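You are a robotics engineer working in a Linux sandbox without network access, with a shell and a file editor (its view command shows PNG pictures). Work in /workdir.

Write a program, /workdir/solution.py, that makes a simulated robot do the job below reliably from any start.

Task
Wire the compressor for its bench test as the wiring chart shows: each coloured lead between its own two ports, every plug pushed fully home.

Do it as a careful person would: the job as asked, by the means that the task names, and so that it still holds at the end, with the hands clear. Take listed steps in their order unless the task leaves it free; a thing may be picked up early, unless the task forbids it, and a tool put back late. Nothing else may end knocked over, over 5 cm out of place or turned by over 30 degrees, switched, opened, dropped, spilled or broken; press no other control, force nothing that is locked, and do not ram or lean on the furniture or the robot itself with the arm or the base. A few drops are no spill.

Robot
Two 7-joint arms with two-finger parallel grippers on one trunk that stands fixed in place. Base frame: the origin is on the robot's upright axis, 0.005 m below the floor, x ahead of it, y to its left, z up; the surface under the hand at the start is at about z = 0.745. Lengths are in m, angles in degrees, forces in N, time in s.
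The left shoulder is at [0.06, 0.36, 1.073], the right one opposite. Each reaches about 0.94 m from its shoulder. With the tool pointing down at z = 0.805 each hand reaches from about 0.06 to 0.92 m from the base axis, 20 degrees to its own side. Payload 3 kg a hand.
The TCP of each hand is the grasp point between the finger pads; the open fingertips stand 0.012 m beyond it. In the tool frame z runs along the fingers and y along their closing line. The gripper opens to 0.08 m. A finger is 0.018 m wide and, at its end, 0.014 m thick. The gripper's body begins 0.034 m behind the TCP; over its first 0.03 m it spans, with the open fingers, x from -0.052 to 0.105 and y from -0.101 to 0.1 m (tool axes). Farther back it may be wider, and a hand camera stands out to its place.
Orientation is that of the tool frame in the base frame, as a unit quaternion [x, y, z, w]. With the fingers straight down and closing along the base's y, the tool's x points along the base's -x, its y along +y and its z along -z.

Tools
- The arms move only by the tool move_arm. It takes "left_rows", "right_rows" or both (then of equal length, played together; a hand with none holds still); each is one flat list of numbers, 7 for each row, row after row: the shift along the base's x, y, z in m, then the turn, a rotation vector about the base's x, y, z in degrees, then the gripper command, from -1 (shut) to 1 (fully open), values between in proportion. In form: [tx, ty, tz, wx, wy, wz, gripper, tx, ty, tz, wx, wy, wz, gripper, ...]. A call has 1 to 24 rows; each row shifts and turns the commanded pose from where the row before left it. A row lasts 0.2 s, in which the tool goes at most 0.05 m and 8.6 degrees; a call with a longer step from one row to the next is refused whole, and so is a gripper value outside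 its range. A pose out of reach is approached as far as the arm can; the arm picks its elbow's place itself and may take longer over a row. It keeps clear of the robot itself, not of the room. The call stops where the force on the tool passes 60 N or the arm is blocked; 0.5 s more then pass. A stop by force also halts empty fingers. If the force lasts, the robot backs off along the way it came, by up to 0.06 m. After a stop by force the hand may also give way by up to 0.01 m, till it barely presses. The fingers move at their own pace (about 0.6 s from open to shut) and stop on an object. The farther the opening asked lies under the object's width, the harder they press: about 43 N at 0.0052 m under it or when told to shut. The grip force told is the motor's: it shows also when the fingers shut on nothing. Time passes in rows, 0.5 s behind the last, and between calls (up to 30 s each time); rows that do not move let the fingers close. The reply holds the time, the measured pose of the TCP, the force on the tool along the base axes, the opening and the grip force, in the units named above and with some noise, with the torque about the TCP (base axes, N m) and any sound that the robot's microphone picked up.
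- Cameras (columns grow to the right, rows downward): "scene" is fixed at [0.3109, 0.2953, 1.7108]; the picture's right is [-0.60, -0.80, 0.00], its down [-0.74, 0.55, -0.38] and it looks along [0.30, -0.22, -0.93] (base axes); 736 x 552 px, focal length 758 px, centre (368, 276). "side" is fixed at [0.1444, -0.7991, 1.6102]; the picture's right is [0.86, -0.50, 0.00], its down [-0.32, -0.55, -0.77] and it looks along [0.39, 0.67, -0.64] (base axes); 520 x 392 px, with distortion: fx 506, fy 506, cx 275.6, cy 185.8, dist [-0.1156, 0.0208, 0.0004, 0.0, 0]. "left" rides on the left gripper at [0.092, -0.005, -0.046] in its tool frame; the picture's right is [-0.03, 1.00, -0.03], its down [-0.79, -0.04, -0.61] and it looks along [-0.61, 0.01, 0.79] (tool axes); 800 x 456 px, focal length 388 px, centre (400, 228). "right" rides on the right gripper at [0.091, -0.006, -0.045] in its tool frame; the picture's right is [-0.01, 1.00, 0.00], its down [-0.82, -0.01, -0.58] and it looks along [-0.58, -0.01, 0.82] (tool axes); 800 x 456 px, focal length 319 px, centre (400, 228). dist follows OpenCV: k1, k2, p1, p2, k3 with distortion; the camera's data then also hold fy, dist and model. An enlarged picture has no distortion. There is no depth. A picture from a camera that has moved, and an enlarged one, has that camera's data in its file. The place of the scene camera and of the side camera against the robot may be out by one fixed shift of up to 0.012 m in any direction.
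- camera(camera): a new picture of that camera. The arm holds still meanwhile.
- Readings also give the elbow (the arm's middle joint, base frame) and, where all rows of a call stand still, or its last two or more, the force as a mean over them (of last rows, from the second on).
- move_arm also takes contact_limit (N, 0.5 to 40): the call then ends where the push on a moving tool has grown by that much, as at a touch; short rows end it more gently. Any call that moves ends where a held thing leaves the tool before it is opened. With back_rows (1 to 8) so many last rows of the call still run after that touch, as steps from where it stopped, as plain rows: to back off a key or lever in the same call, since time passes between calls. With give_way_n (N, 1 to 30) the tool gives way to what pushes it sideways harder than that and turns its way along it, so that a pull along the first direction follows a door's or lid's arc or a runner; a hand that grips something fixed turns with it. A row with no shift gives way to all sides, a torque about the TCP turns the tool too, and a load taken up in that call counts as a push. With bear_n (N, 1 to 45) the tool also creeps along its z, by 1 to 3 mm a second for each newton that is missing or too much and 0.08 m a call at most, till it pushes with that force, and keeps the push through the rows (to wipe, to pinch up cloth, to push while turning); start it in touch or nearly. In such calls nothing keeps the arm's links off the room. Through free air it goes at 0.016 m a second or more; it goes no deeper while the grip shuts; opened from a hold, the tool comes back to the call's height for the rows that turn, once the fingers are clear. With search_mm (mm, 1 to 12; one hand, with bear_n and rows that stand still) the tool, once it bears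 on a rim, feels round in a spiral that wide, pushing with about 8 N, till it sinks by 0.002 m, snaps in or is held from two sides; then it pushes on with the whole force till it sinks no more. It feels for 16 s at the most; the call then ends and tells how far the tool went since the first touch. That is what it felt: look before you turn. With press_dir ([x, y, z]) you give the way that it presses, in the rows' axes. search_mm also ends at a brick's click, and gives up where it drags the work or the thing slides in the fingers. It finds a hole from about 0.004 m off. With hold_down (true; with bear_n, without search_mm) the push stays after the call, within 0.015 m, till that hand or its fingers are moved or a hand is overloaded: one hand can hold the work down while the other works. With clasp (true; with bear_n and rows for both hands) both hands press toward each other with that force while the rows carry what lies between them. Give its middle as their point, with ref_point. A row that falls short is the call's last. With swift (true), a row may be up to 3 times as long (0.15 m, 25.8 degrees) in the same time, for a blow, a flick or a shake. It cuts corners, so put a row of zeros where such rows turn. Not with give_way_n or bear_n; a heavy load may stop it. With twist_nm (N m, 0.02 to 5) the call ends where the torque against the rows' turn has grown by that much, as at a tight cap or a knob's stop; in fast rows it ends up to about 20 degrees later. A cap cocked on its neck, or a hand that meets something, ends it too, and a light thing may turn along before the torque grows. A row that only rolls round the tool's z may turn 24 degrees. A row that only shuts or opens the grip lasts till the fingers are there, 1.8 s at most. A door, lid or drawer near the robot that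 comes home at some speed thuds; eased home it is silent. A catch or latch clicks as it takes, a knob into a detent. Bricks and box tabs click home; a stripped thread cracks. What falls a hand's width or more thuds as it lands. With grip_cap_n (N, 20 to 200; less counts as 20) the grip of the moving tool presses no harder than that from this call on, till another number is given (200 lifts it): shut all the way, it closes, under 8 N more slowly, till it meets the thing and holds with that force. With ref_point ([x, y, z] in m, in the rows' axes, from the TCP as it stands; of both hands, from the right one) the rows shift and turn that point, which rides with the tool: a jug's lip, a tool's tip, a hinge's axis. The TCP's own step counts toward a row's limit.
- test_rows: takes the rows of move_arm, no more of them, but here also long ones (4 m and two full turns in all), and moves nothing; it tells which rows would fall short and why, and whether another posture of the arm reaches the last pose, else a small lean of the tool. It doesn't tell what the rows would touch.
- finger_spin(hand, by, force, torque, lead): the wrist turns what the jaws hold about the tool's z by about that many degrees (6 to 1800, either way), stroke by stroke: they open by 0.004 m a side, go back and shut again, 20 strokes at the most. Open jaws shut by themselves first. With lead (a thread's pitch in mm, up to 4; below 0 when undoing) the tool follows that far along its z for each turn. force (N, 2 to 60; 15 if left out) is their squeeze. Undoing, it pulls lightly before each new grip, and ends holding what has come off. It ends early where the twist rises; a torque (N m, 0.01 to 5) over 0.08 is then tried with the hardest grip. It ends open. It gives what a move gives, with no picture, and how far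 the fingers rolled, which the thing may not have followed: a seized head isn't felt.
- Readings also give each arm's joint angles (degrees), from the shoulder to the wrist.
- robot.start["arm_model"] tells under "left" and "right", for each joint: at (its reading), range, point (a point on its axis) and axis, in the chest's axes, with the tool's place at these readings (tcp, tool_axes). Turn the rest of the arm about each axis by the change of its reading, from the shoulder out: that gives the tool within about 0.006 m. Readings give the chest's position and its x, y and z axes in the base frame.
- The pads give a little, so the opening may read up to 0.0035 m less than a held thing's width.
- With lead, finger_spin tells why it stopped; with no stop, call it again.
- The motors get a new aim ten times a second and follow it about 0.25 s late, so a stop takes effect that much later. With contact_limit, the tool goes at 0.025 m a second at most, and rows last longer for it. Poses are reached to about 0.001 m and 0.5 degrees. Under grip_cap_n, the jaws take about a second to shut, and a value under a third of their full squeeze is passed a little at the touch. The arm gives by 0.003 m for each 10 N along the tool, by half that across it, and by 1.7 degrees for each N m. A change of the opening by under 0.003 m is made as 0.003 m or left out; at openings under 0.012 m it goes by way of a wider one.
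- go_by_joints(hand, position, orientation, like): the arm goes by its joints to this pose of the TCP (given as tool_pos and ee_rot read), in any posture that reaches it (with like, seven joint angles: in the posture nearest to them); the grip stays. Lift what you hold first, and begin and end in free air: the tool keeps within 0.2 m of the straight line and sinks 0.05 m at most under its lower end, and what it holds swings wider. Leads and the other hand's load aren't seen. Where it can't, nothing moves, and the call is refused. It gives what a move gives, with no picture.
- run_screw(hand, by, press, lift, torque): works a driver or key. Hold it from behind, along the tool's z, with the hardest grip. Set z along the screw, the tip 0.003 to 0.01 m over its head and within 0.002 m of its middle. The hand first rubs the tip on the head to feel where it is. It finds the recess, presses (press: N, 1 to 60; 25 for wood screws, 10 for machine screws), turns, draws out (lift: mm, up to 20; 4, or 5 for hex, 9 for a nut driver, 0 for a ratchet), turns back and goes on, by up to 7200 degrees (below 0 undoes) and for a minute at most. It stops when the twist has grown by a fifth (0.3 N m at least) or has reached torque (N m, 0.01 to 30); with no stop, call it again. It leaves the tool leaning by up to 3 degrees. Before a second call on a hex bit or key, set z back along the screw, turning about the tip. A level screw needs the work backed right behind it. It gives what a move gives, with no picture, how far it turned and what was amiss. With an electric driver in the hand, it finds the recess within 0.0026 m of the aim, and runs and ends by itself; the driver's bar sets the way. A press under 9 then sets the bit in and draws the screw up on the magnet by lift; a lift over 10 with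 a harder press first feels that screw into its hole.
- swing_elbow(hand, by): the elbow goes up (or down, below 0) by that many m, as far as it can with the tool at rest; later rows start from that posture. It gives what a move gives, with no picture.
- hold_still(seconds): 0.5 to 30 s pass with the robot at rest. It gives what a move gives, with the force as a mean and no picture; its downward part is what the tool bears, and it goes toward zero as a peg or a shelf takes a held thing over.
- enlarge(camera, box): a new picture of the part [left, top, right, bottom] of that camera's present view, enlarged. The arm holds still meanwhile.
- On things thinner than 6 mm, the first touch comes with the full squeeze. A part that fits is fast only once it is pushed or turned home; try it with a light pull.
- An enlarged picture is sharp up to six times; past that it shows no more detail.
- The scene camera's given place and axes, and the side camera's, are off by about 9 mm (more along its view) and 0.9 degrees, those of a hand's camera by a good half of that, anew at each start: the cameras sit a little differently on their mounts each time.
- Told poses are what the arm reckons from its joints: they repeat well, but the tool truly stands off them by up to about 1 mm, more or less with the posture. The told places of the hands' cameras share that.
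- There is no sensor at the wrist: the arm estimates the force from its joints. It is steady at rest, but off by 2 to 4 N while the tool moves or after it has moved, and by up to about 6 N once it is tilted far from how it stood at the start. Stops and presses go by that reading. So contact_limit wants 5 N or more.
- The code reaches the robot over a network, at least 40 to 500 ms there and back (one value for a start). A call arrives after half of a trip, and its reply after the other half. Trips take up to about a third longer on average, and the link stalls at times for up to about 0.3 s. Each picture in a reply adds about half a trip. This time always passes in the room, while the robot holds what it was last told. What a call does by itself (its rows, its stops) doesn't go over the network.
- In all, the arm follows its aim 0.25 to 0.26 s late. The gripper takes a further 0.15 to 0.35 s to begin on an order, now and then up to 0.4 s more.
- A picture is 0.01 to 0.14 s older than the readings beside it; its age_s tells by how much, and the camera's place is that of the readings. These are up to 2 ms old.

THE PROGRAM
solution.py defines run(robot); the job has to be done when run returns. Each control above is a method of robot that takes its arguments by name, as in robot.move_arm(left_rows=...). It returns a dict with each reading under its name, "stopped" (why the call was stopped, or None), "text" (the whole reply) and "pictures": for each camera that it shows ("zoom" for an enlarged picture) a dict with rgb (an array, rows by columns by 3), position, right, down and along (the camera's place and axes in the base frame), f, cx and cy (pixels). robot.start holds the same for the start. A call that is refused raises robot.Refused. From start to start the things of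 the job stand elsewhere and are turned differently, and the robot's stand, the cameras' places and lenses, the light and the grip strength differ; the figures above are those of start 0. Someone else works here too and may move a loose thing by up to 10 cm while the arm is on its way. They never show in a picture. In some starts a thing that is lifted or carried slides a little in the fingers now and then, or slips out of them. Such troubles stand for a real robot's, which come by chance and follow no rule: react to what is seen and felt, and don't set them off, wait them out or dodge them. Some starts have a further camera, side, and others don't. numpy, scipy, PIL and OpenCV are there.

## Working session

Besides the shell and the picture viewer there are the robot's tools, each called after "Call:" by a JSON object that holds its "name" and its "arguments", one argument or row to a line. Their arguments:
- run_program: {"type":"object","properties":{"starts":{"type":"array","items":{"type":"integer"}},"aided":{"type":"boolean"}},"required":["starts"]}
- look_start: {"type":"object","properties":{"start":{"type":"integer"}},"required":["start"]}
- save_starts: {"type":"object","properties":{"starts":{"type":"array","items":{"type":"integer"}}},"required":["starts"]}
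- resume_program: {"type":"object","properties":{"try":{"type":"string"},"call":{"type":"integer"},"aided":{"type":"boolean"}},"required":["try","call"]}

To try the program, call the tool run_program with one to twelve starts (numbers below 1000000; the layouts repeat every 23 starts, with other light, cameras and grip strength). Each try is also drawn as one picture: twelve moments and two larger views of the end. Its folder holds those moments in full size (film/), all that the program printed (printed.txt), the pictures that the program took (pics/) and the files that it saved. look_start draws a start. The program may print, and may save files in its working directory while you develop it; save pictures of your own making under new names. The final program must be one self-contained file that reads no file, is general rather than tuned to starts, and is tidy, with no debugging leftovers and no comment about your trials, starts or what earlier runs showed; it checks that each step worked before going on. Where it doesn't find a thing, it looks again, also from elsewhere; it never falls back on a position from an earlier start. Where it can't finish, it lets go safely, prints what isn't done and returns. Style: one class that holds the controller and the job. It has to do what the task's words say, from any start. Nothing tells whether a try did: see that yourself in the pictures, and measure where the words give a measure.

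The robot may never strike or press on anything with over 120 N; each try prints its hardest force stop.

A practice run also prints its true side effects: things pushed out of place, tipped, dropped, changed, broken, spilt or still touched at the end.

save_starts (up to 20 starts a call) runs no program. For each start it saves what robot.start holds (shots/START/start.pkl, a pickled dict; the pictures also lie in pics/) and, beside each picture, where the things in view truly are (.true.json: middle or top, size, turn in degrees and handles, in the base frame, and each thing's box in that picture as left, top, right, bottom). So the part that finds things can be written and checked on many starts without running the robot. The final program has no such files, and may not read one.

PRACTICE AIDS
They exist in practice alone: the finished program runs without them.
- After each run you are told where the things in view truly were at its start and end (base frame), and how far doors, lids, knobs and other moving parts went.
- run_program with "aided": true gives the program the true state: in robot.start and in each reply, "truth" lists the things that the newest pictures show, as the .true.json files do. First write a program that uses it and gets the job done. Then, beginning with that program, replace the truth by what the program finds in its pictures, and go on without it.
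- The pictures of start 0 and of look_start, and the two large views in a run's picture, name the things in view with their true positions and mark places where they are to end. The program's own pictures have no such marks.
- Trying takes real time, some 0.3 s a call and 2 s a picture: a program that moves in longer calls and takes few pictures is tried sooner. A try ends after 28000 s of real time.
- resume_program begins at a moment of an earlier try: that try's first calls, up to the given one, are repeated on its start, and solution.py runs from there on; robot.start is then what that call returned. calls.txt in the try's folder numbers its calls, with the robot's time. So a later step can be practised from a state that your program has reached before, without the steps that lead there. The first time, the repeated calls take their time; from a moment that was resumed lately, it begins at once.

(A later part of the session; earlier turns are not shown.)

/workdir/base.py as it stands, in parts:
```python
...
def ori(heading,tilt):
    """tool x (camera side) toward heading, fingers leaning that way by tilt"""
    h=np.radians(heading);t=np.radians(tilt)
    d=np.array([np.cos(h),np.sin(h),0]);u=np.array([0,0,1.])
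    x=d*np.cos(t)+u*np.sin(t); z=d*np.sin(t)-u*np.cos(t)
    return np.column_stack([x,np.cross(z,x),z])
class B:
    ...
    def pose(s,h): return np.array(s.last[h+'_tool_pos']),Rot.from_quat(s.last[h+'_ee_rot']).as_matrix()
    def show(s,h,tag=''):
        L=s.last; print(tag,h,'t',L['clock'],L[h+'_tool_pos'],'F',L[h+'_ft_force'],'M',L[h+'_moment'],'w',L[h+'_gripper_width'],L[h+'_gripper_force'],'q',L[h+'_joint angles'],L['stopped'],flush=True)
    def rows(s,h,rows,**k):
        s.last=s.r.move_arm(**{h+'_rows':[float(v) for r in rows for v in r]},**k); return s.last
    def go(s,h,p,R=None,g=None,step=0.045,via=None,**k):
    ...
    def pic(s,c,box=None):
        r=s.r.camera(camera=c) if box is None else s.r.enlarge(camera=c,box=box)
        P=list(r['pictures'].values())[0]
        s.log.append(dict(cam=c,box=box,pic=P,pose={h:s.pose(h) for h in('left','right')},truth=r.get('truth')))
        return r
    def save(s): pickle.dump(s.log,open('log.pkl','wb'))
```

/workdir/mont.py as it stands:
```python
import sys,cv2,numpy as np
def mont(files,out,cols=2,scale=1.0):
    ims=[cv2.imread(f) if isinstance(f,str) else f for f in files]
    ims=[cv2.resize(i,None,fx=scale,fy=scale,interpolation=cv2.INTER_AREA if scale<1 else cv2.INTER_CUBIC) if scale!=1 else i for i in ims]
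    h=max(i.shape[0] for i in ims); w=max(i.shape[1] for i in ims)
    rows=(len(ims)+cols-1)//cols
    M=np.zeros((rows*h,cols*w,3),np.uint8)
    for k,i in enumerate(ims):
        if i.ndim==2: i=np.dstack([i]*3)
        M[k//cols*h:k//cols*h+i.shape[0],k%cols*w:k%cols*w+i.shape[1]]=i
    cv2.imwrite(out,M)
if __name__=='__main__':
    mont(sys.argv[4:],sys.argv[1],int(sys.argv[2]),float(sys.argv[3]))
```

View /workdir/v/a.png

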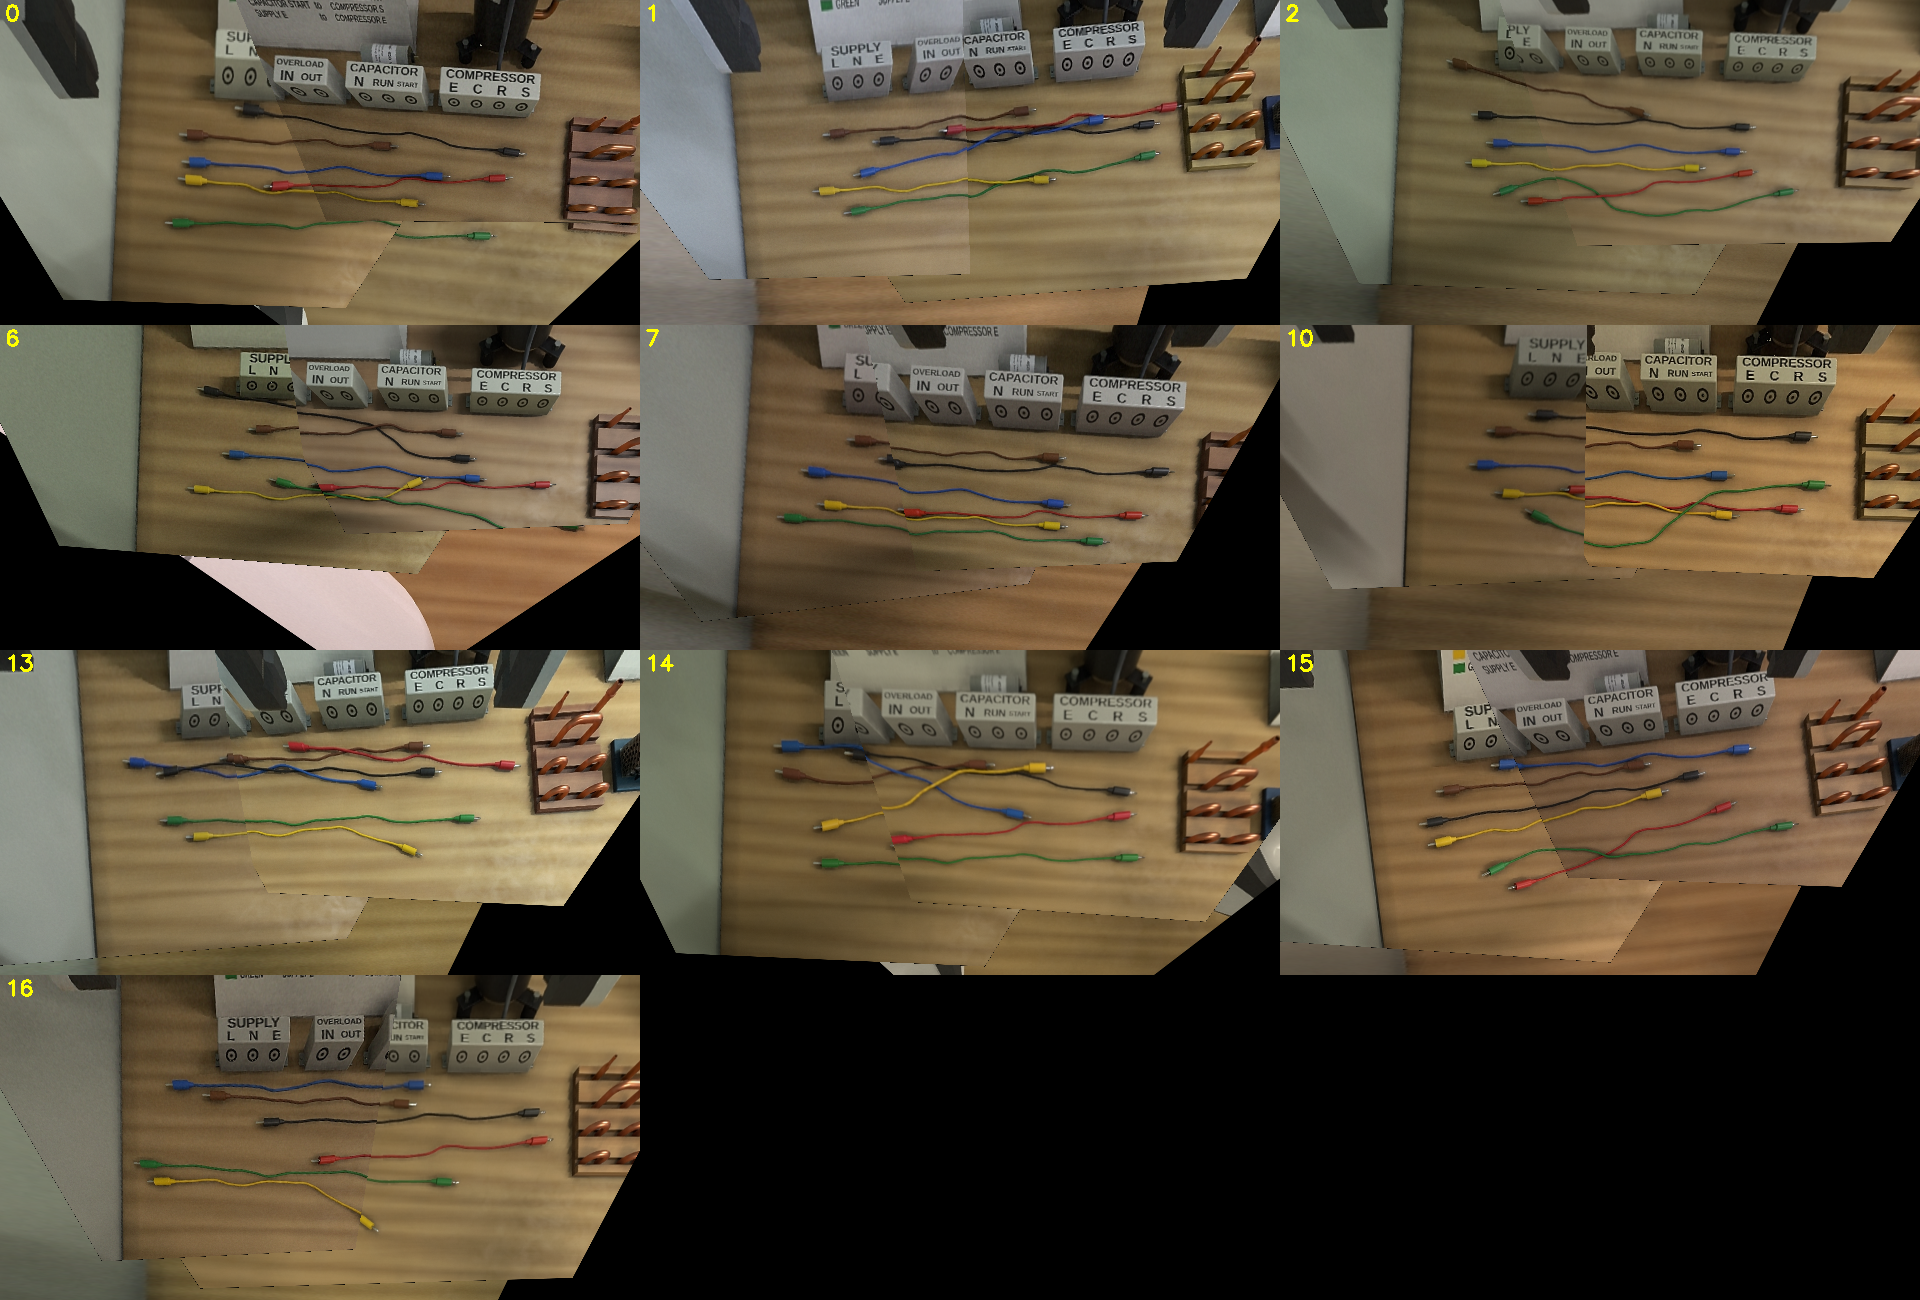

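View /workdir/v/b.png

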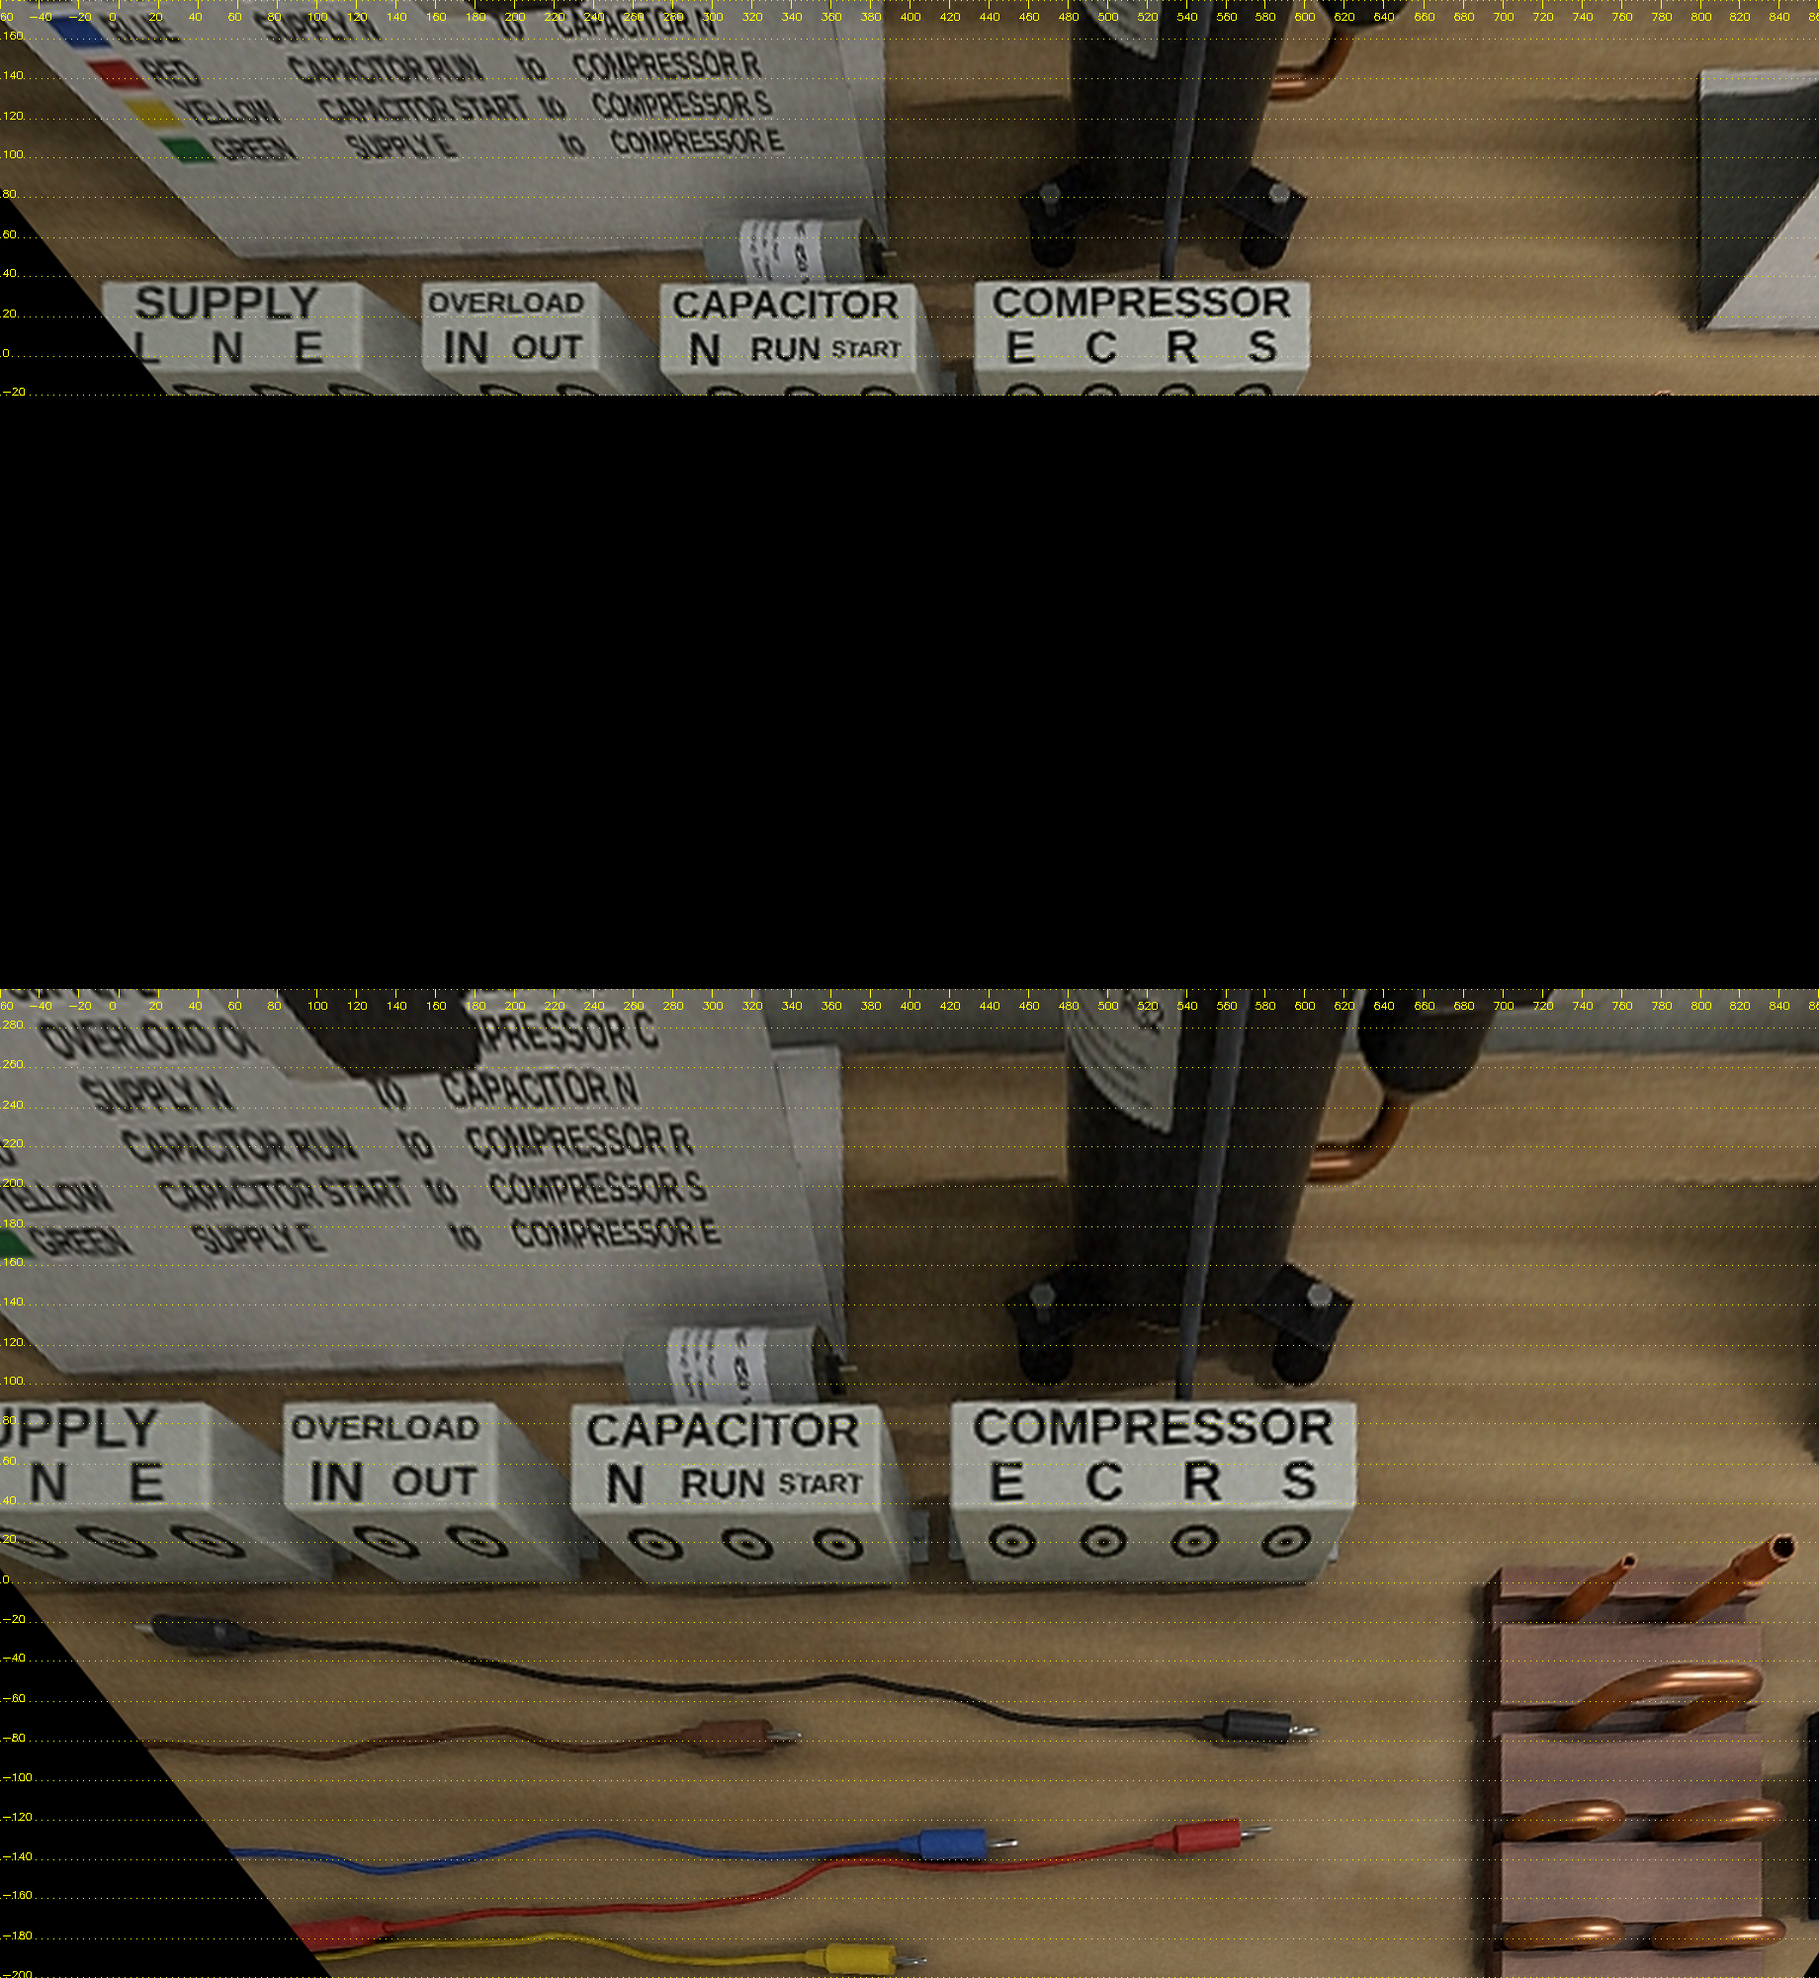

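```bash
cd /workdir; cat > e3.py <<'E'
def plugs(b,col,cam='scene'):
    T=b.pic(cam)['truth']
    T=T['things'] if isinstance(T,dict) else T
    L=[t for t in T if t['name']==col+' test lead'][0]; out=[]
    for t in T:
        if t['name']==col+' test plug':
            c=np.array(t['centre']); e=min(np.array(L['corners']),key=lambda q:np.linalg.norm(q-c)); print(t,e)
            out.append((c,(c-e)/np.linalg.norm(c-e)))
    return sorted(out,key=lambda o:o[0][1])
def extra(b):
    print('   ',{k:v for k,v in b.last.items() if not k.startswith(('left','right','chest')) and k not in('text','truth','pictures','clock')})
def do(b,h,c,d,port,col,mode):
    T=20;up=np.array([0,0,1.])
    hd=np.degrees(np.arctan2(d[1],d[0])); p=c+d*(0.0125-0.019); p[2]=0.745+0.0155
    b.go(h,p+up*0.08,ori(hd,T),g=-0.25); b.pic(h)
    b.go(h,p+up*0.02,ori(hd,T)); b.go(h,p,ori(hd,T),contact_limit=8); b.pic(h)
    b.grip[h]=-1; b.rows(h,[[0]*6+[-1]]); b.show(h,'closed'); extra(b)
    b.go(h,p+up*0.06,ori(hd,T),step=0.02); b.pic(h,[300,240,540,456])
    n=np.array([0.998,-0.057,0]); R=ori(-3.3,T); home=np.array(port)-n*0.019+up*0.0085
    b.go(h,home-n*0.04+up*0.03,R,step=0.03); b.pic(h)
    b.go(h,home-n*0.022,R);b.go(h,home-n*0.02,R); b.pic(h,[300,240,540,456]); plugs(b,col)
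    if mode==0:
        for i in range(14):
            b.rows(h,[[*(n*0.002),0,0,0,-1]]); b.show(h,'push %.1f'%(1000*(b.pose(h)[0]-home)@n)); extra(b)
            if abs(b.last[h+'_ft_force'][0])>38: break
    else:
        b.rows(h,[[0]*6+[-1]]*3,bear_n=30,search_mm=4,press_dir=list(n)); b.show(h,'search %.1f'%(1000*(b.pose(h)[0]-home)@n)); extra(b)
    plugs(b,col)
    b.grip[h]=-0.45; b.rows(h,[[0]*6+[-0.45]]); b.show(h,'open'); extra(b)
    b.go(h,home+up*0.04-n*0.01,R); b.go(h,home+up*0.05-n*0.07,R); b.pic(h); plugs(b,col)
def run(robot):
    b=B(robot)
    try:
        c,d=plugs(b,'yellow')[0]
        do(b,'right',c,d,[0.7244,-0.2547,0.776],'yellow',0)
        b.go('right',[0.5,-0.3,1.0],ori(-90,0))
        c,d=plugs(b,'yellow')[-1]
        do(b,'left',c,d,[0.736,-0.0493,0.7758],'yellow',1)
        b.go('left',[0.5,-0.05,1.05],ori(0,30)); b.pic('left')
    finally: b.save()
E
cat base.py e3.py > solution.py
```

```text
(no output)
```

Call:
{"name": "run_program", "arguments": {
  "starts": [0],
  "aided": true
}}

```text
start 0: the program ran to its end; ended at 69 s after 60 calls; force stops 0; side effects: none; picture: runs/005_start0/film.png
truly, at the start (base frame, m): brown test lead middle [0.67, 0.202, 0.747]; brown test plug middle [0.679, 0.394, 0.752], turned -6.0 degrees; brown test plug middle [0.661, 0.01, 0.752], turned -4.0 degrees; black test lead middle [0.689, 0.017, 0.747]; black test plug middle [0.729, 0.281, 0.752], turned 9.0 degrees; black test plug middle [0.649, -0.247, 0.752], turned 20.0 degrees; blue test lead middle [0.612, 0.148, 0.747]; blue test plug middle [0.624, 0.39, 0.752], turned 22.0 degrees; blue test plug middle [0.6, -0.094, 0.752], turned 17.0 degrees; red test lead middle [0.586, 0.003, 0.747]; red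 test plug middle [0.575, 0.225, 0.752], turned 13.0 degrees; red test plug middle [0.597, -0.219, 0.752], turned 16.0 degrees; yellow test lead middle [0.567, 0.177, 0.747]; yellow test plug middle [0.589, 0.398, 0.752], turned 1.0 degrees; yellow test plug middle [0.546, -0.045, 0.752], turned 6.0 degrees; green test lead middle [0.501, 0.122, 0.747]
truly, at the end (base frame, m): brown test lead middle [0.67, 0.202, 0.747]; brown test plug middle [0.679, 0.394, 0.752], turned -6.0 degrees; brown test plug middle [0.661, 0.01, 0.752], turned -4.0 degrees; black test lead middle [0.689, 0.017, 0.747]; black test plug middle [0.729, 0.281, 0.752], turned 9.0 degrees; black test plug middle [0.649, -0.247, 0.752], turned 20.0 degrees; blue test lead middle [0.612, 0.148, 0.747]; blue test plug middle [0.624, 0.39, 0.752], turned 22.0 degrees; blue test plug middle [0.6, -0.094, 0.752], turned 17.0 degrees; red test lead middle [0.586, 0.003, 0.747]; red test plug middle [0.575, 0.225, 0.752], turned 2.0 degrees; red test plug middle [0.597, -0.219, 0.752], turned -177.0 degrees; yellow test lead middle [0.61, -0.133, 0.76]; yellow test plug middle [0.723, -0.049, 0.777], turned -139.0 degrees; yellow test plug middle [0.714, -0.254, 0.776], turned -121.0 degrees; green test lead middle [0.501, 0.122, 0.747]
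 0.0133 42.4 q [13.0, 57.6, 25.2, 83.0, -55.0, 34.8, -114.9] None
{'name': 'yellow test plug', 'centre': [0.704, -0.047, 0.774], 'size': [0.014, 0.014, 0.055], 'yaw': -95.0, 'tilt': 90, 'foot_top_z': [0.767, 0.781]} [ 0.677 -0.046  0.774]
{'name': 'yellow test plug', 'centre': [0.714, -0.254, 0.776], 'size': [0.014, 0.014, 0.055], 'yaw': -100.0, 'tilt': 90, 'foot_top_z': [0.769, 0.783]} [ 0.686 -0.252  0.776]
search -0.4 left t 60.8 [0.7166, -0.0486, 0.7856] F [-3.1, 0.5, 0.0] M [-0.11, -0.28, 0.14] w 0.0133 43.0 q [12.9, 60.9, 26.9, 76.3, -51.4, 39.6, -120.5] stopped in row 3 (left hand): it sank and bears again, or is held from two sides; the commanded pose is now the measured one
    {'stopped': 'stopped in row 3 (left hand): it sank and bears again, or is held from two sides; the commanded pose is now the measured one', 'the left tool went since the first touch': [0.015, -0.002, 0.0028], 'stopped in row 3 (left hand)': 'it sank and bears again, or is held from two sides; the commanded pose is now the measured one'}
{'name': 'yellow test plug', 'centre': [0.723, -0.049, 0.777], 'size': [0.014, 0.014, 0.055], 'yaw': -143.0, 'tilt': 88, 'foot_top_z': [0.769, 0.785]} [ 0.696 -0.047  0.778]
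{'name': 'yellow test plug', 'centre': [0.714, -0.254, 0.776], 'size': [0.014, 0.014, 0.055], 'yaw': -119.0, 'tilt': 90, 'foot_top_z': [0.769, 0.783]} [ 0.686 -0.252  0.776]
open left t 63.0 [0.7165, -0.0487, 0.7855] F [-0.4, -0.7, -0.6] M [-0.07, -0.2, 0.18] w 0.0223 0.0 q [13.0, 60.8, 26.8, 76.4, -51.5, 39.5, -120.4] None
    {'stopped': None}
go err [ 0.2  0.1 -0.7] [ 0.02  0.3  -0.07] real 0.5 left t 64.1 [0.7073, -0.0475, 0.8236] F [-1.2, -0.5, 0.8] M [0.11, -0.18, 0.09] w 0.0223 0.0 q [11.5, 54.5, 27.4, 82.8, -52.2, 37.8, -118.5] None
go err [-0.2  0.1  0.4] [ 0.11 -0.4  -0.05] real 0.6 left t 65.5 [0.647, -0.0441, 0.8347] F [-2.0, 0.1, 1.4] M [0.14, -0.34, 0.07] w 0.0223 0.0 q [11.4, 45.0, 26.6, 97.7, -55.4, 33.2, -109.8] None
{'name': 'yellow test plug', 'centre': [0.723, -0.049, 0.777], 'size': [0.014, 0.014, 0.055], 'yaw': -139.0, 'tilt': 88, 'foot_top_z': [0.769, 0.785]} [ 0.696 -0.047  0.778]
{'name': 'yellow test plug', 'centre': [0.714, -0.254, 0.776], 'size': [0.014, 0.014, 0.055], 'yaw': -121.0, 'tilt': 90, 'foot_top_z': [0.769, 0.783]} [ 0.686 -0.252  0.776]
go err [-0.3 -0.3  0.4] [-0.03  0.34  0.11] real 1.0 left t 68.4 [0.4997, -0.0503, 1.0504] F [-2.7, 0.2, -0.3] M [-0.05, -0.35, 0.03] w 0.0223 0.0 q [8.5, 3.7, 38.0, 124.2, -39.7, 38.1, -105.3] None
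```

```bash
cd /workdir; R=runs/005_start0; grep -v "{'stopped': None}" $R/printed.txt | head -52 | sed 's/ q \[[^]]*\]//' | cut -c1-220; python3 mont.py v/a.png 3 0.8 $(ls $R/pics/*.png | grep -v -e 000_ -e scene)
```

```text
{'name': 'yellow test plug', 'centre': [0.589, 0.398, 0.752], 'size': [0.014, 0.014, 0.055], 'yaw': 1.0, 'tilt': 90, 'foot_top_z': [0.745, 0.759]} [0.586 0.371 0.752]
{'name': 'yellow test plug', 'centre': [0.546, -0.045, 0.752], 'size': [0.014, 0.014, 0.055], 'yaw': 6.0, 'tilt': 90, 'foot_top_z': [0.745, 0.759]} [ 0.549 -0.017  0.752]
go err [ 0.7 -0.1 -0.1] [ 0.1  -0.05  0.28] real 1.3 right t 3.3 [0.5474, -0.0386, 0.8404] F [-1.4, 0.8, -1.6] M [-0.28, -0.21, 0.05] w 0.0302 0.1 None
go err [-0.5  0.   0.3] [ 0.01 -0.    0.02] real 0.6 right t 4.9 [0.5462, -0.0385, 0.7808] F [-1.2, 0.8, -0.6] M [-0.18, -0.06, 0.12] w 0.0302 0.0 None
go err [ 0.  -0.5  0.3] [ 0.02 -0.02 -0.05] real 0.7 right t 6.5 [0.5467, -0.039, 0.7608] F [-1.5, -0.3, -2.9] M [-0.12, -0.21, -0.02] w 0.0302 0.1 None
closed right t 8.5 [0.5467, -0.0389, 0.7609] F [-1.2, -1.0, -2.5] M [-0.04, -0.17, 0.03] w 0.013 43.0 None
go err [ 0.5 -0.3 -0.2] [ 0.03  0.14 -0.08] real 1.8 right t 9.9 [0.5472, -0.0388, 0.8203] F [-1.8, 0.8, -2.7] M [-0.24, -0.15, -0.03] w 0.013 42.8 None
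go err [-0.   0.6 -0.2] [ 0.21 -0.17  0.08] real 5.2 right t 13.5 [0.6655, -0.2507, 0.8143] F [-0.9, 1.3, -1.8] M [-0.14, -0.18, -0.03] w 0.0133 43.5 None
go err [-0.8  0.2 -0.4] [ 0.16 -0.04  0.42] real 1.9 right t 15.1 [0.6827, -0.2522, 0.7841] F [2.1, -0.1, -1.0] M [0.06, 0.13, 0.0] w 0.0133 43.5 None
go err [0.7 0.1 0. ] [ 0.14 -0.06 -0.17] real 1.3 right t 16.1 [0.6862, -0.2524, 0.7845] F [1.1, -0.2, -0.2] M [0.02, 0.06, 0.04] w 0.0133 42.9 None
{'name': 'yellow test plug', 'centre': [0.549, 0.111, 0.752], 'size': [0.014, 0.014, 0.055], 'yaw': -2.0, 'tilt': 90, 'foot_top_z': [0.745, 0.759]} [0.548 0.084 0.752]
{'name': 'yellow test plug', 'centre': [0.692, -0.253, 0.775], 'size': [0.014, 0.014, 0.055], 'yaw': -89.0, 'tilt': 90, 'foot_top_z': [0.768, 0.782]} [ 0.665 -0.251  0.775]
push -17.3 right t 17.9 [0.6881, -0.2529, 0.7843] F [0.0, 0.2, -0.4] M [-0.08, -0.12, 0.0] w 0.0133 42.6 None
push -15.3 right t 18.9 [0.6902, -0.2528, 0.7843] F [0.2, -0.4, -0.3] M [0.1, -0.02, 0.1] w 0.0133 43.5 None
push -13.6 right t 19.9 [0.6918, -0.2531, 0.7845] F [-1.3, 0.2, -0.7] M [0.02, -0.19, 0.06] w 0.0133 42.9 None
push -10.9 right t 20.9 [0.6946, -0.2528, 0.7849] F [-2.2, 0.0, 0.0] M [0.04, -0.21, 0.1] w 0.0133 42.9 None
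push -10.0 right t 21.9 [0.6955, -0.2529, 0.7852] F [-5.3, 0.9, 0.9] M [-0.03, -0.18, 0.11] w 0.0133 43.4 None
push -9.6 right t 22.8 [0.6959, -0.2529, 0.7851] F [-7.8, 0.2, 0.9] M [-0.02, -0.18, 0.05] w 0.0133 42.7 None
push -6.7 right t 23.8 [0.6987, -0.2532, 0.7853] F [-8.1, 2.1, 0.8] M [-0.08, -0.23, -0.04] w 0.0133 43.2 None
push -5.5 right t 24.8 [0.7, -0.253, 0.7852] F [-7.4, 1.7, 0.0] M [-0.01, -0.26, 0.01] w 0.013 43.0 None
push -4.2 right t 25.8 [0.7013, -0.253, 0.7851] F [-9.6, 1.6, 1.1] M [-0.09, -0.23, -0.08] w 0.013 43.4 None
push -3.7 right t 26.8 [0.7018, -0.253, 0.7851] F [-14.1, 0.9, 2.5] M [-0.05, -0.19, -0.09] w 0.013 43.4 None
push -3.1 right t 27.8 [0.7024, -0.253, 0.7852] F [-17.7, -0.3, 2.9] M [0.02, -0.17, -0.07] w 0.013 42.9 None
push -1.3 right t 28.9 [0.7041, -0.2534, 0.7855] F [-20.2, 0.2, 2.9] M [0.05, -0.14, -0.05] w 0.013 42.9 None
push 1.1 right t 29.9 [0.7065, -0.2536, 0.7853] F [-19.6, -0.6, 3.9] M [0.04, -0.11, -0.09] w 0.013 43.0 None
    {'stopped': None, 'heard': 'snap'}
push 2.1 right t 30.8 [0.7076, -0.2534, 0.7853] F [-21.3, 0.7, 2.9] M [0.04, -0.06, -0.07] w 0.013 42.7 None
{'name': 'yellow test plug', 'centre': [0.548, 0.106, 0.752], 'size': [0.014, 0.014, 0.055], 'yaw': -1.0, 'tilt': 90, 'foot_top_z': [0.745, 0.759]} [0.548 0.079 0.752]
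{'name': 'yellow test plug', 'centre': [0.714, -0.254, 0.776], 'size': [0.014, 0.014, 0.055], 'yaw': -40.0, 'tilt': 90, 'foot_top_z': [0.769, 0.783]} [ 0.686 -0.252  0.776]
open right t 33.1 [0.7077, -0.2535, 0.7854] F [-0.3, 0.1, -1.7] M [0.05, -0.14, -0.06] w 0.022 0.0 None
go err [ 6.7 -1.  -0.5] [ 0.12 -0.28 -0.05] real 0.5 right t 34.2 [0.7022, -0.254, 0.824] F [1.5, -0.9, -0.9] M [0.09, 0.09, 0.01] w 0.022 0.1 None
go err [ 0.  -0.4 -0.5] [-0.33 -0.05 -0.13] real 0.6 right t 35.4 [0.6356, -0.25, 0.834] F [0.6, 0.2, -2.4] M [-0.04, -0.07, 0.06] w 0.022 0.0 None
{'name': 'yellow test plug', 'centre': [0.548, 0.106, 0.752], 'size': [0.014, 0.014, 0.055], 'yaw': -1.0, 'tilt': 90, 'foot_top_z': [0.745, 0.759]} [0.548 0.079 0.752]
{'name': 'yellow test plug', 'centre': [0.714, -0.254, 0.776], 'size': [0.014, 0.014, 0.055], 'yaw': -42.0, 'tilt': 90, 'foot_top_z': [0.769, 0.783]} [ 0.686 -0.252  0.776]
go err [-0.1  0.8 -0.1] [ 0.08 -0.24 -0.  ] real 1.4 right t 39.4 [0.4999, -0.2992, 0.9999] F [0.1, 0.7, -1.4] M [-0.08, -0.05, -0.04] w 0.022 0.1 None
{'name': 'yellow test plug', 'centre': [0.548, 0.106, 0.752], 'size': [0.014, 0.014, 0.055], 'yaw': -1.0, 'tilt': 90, 'foot_top_z': [0.745, 0.759]} [0.548 0.079 0.752]
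{'name': 'yellow test plug', 'centre': [0.714, -0.254, 0.776], 'size': [0.014, 0.014, 0.055], 'yaw': -42.0, 'tilt': 90, 'foot_top_z': [0.769, 0.783]} [ 0.686 -0.252  0.776]
go err [-0.5 -0.7 -0.6] [ 0.19  0.01 -0.08] real 1.5 left t 43.0 [0.5475, 0.0988, 0.8399] F [-1.4, 0.6, 1.8] M [-0.05, -0.15, 0.16] w 0.0302 0.1 None
go err [0.  1.  0.5] [-0.29  0.01 -0.08] real 0.6 left t 44.6 [0.548, 0.1005, 0.781] F [-0.3, 1.1, -0.5] M [0.04, -0.19, 0.25] w 0.0302 0.0 None
go err [0.2 0.4 0.2] [-0.21 -0.07 -0.09] real 1.3 left t 46.2 [0.5482, 0.0999, 0.7607] F [1.3, 0.0, -0.2] M [0.14, -0.08, 0.39] w 0.0302 0.0 None
closed left t 48.0 [0.5482, 0.0999, 0.7608] F [1.2, 0.0, -0.4] M [0.13, -0.1, 0.39] w 0.0133 43.4 None
go err [-0.2 -0.1  0.2] [-0.04  0.18  0.36] real 2.2 left t 49.6 [0.5478, 0.0994, 0.8207] F [-1.7, 0.3, -1.2] M [0.24, -0.43, 0.12] w 0.0133 43.5 None
go err [ 0.5 -0.6  0.3] [-0.27 -0.27 -0.47] real 5.2 left t 53.2 [0.6776, -0.0465, 0.8146] F [-1.7, 1.1, 1.8] M [-0.22, -0.23, 0.15] w 0.0133 43.0 None
go err [-0.4 -0.3  1.1] [-0.02  0.08  0.15] real 1.6 left t 54.6 [0.6947, -0.0473, 0.7854] F [-0.2, -0.4, 1.5] M [-0.08, 0.09, 0.15] w 0.0133 43.0 None
go err [ 0.1  0.3 -1.6] [-0.02  0.3   0.15] real 1.6 left t 55.6 [0.6972, -0.0468, 0.7827] F [-1.0, 0.1, 1.2] M [-0.16, -0.06, 0.34] w 0.0133 42.4 None
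{'name': 'yellow test plug', 'centre': [0.704, -0.047, 0.774], 'size': [0.014, 0.014, 0.055], 'yaw': -95.0, 'tilt': 90, 'foot_top_z': [0.767, 0.781]} [ 0.677 -0.046  0.774]
{'name': 'yellow test plug', 'centre': [0.714, -0.254, 0.776], 'size': [0.014, 0.014, 0.055], 'yaw': -100.0, 'tilt': 90, 'foot_top_z': [0.769, 0.783]} [ 0.686 -0.252  0.776]
search -0.4 left t 60.8 [0.7166, -0.0486, 0.7856] F [-3.1, 0.5, 0.0] M [-0.11, -0.28, 0.14] w 0.0133 43.0 stopped in row 3 (left hand): it sank and bears again, or is held from two sides; the commanded pose is now the me
    {'stopped': 'stopped in row 3 (left hand): it sank and bears again, or is held from two sides; the commanded pose is now the measured one', 'the left tool went since the first touch': [0.015, -0.002, 0.0028], 'stoppe
{'name': 'yellow test plug', 'centre': [0.723, -0.049, 0.777], 'size': [0.014, 0.014, 0.055], 'yaw': -143.0, 'tilt': 88, 'foot_top_z': [0.769, 0.785]} [ 0.696 -0.047  0.778]
{'name': 'yellow test plug', 'centre': [0.714, -0.254, 0.776], 'size': [0.014, 0.014, 0.055], 'yaw': -119.0, 'tilt': 90, 'foot_top_z': [0.769, 0.783]} [ 0.686 -0.252  0.776]
open left t 63.0 [0.7165, -0.0487, 0.7855] F [-0.4, -0.7, -0.6] M [-0.07, -0.2, 0.18] w 0.0223 0.0 None
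```

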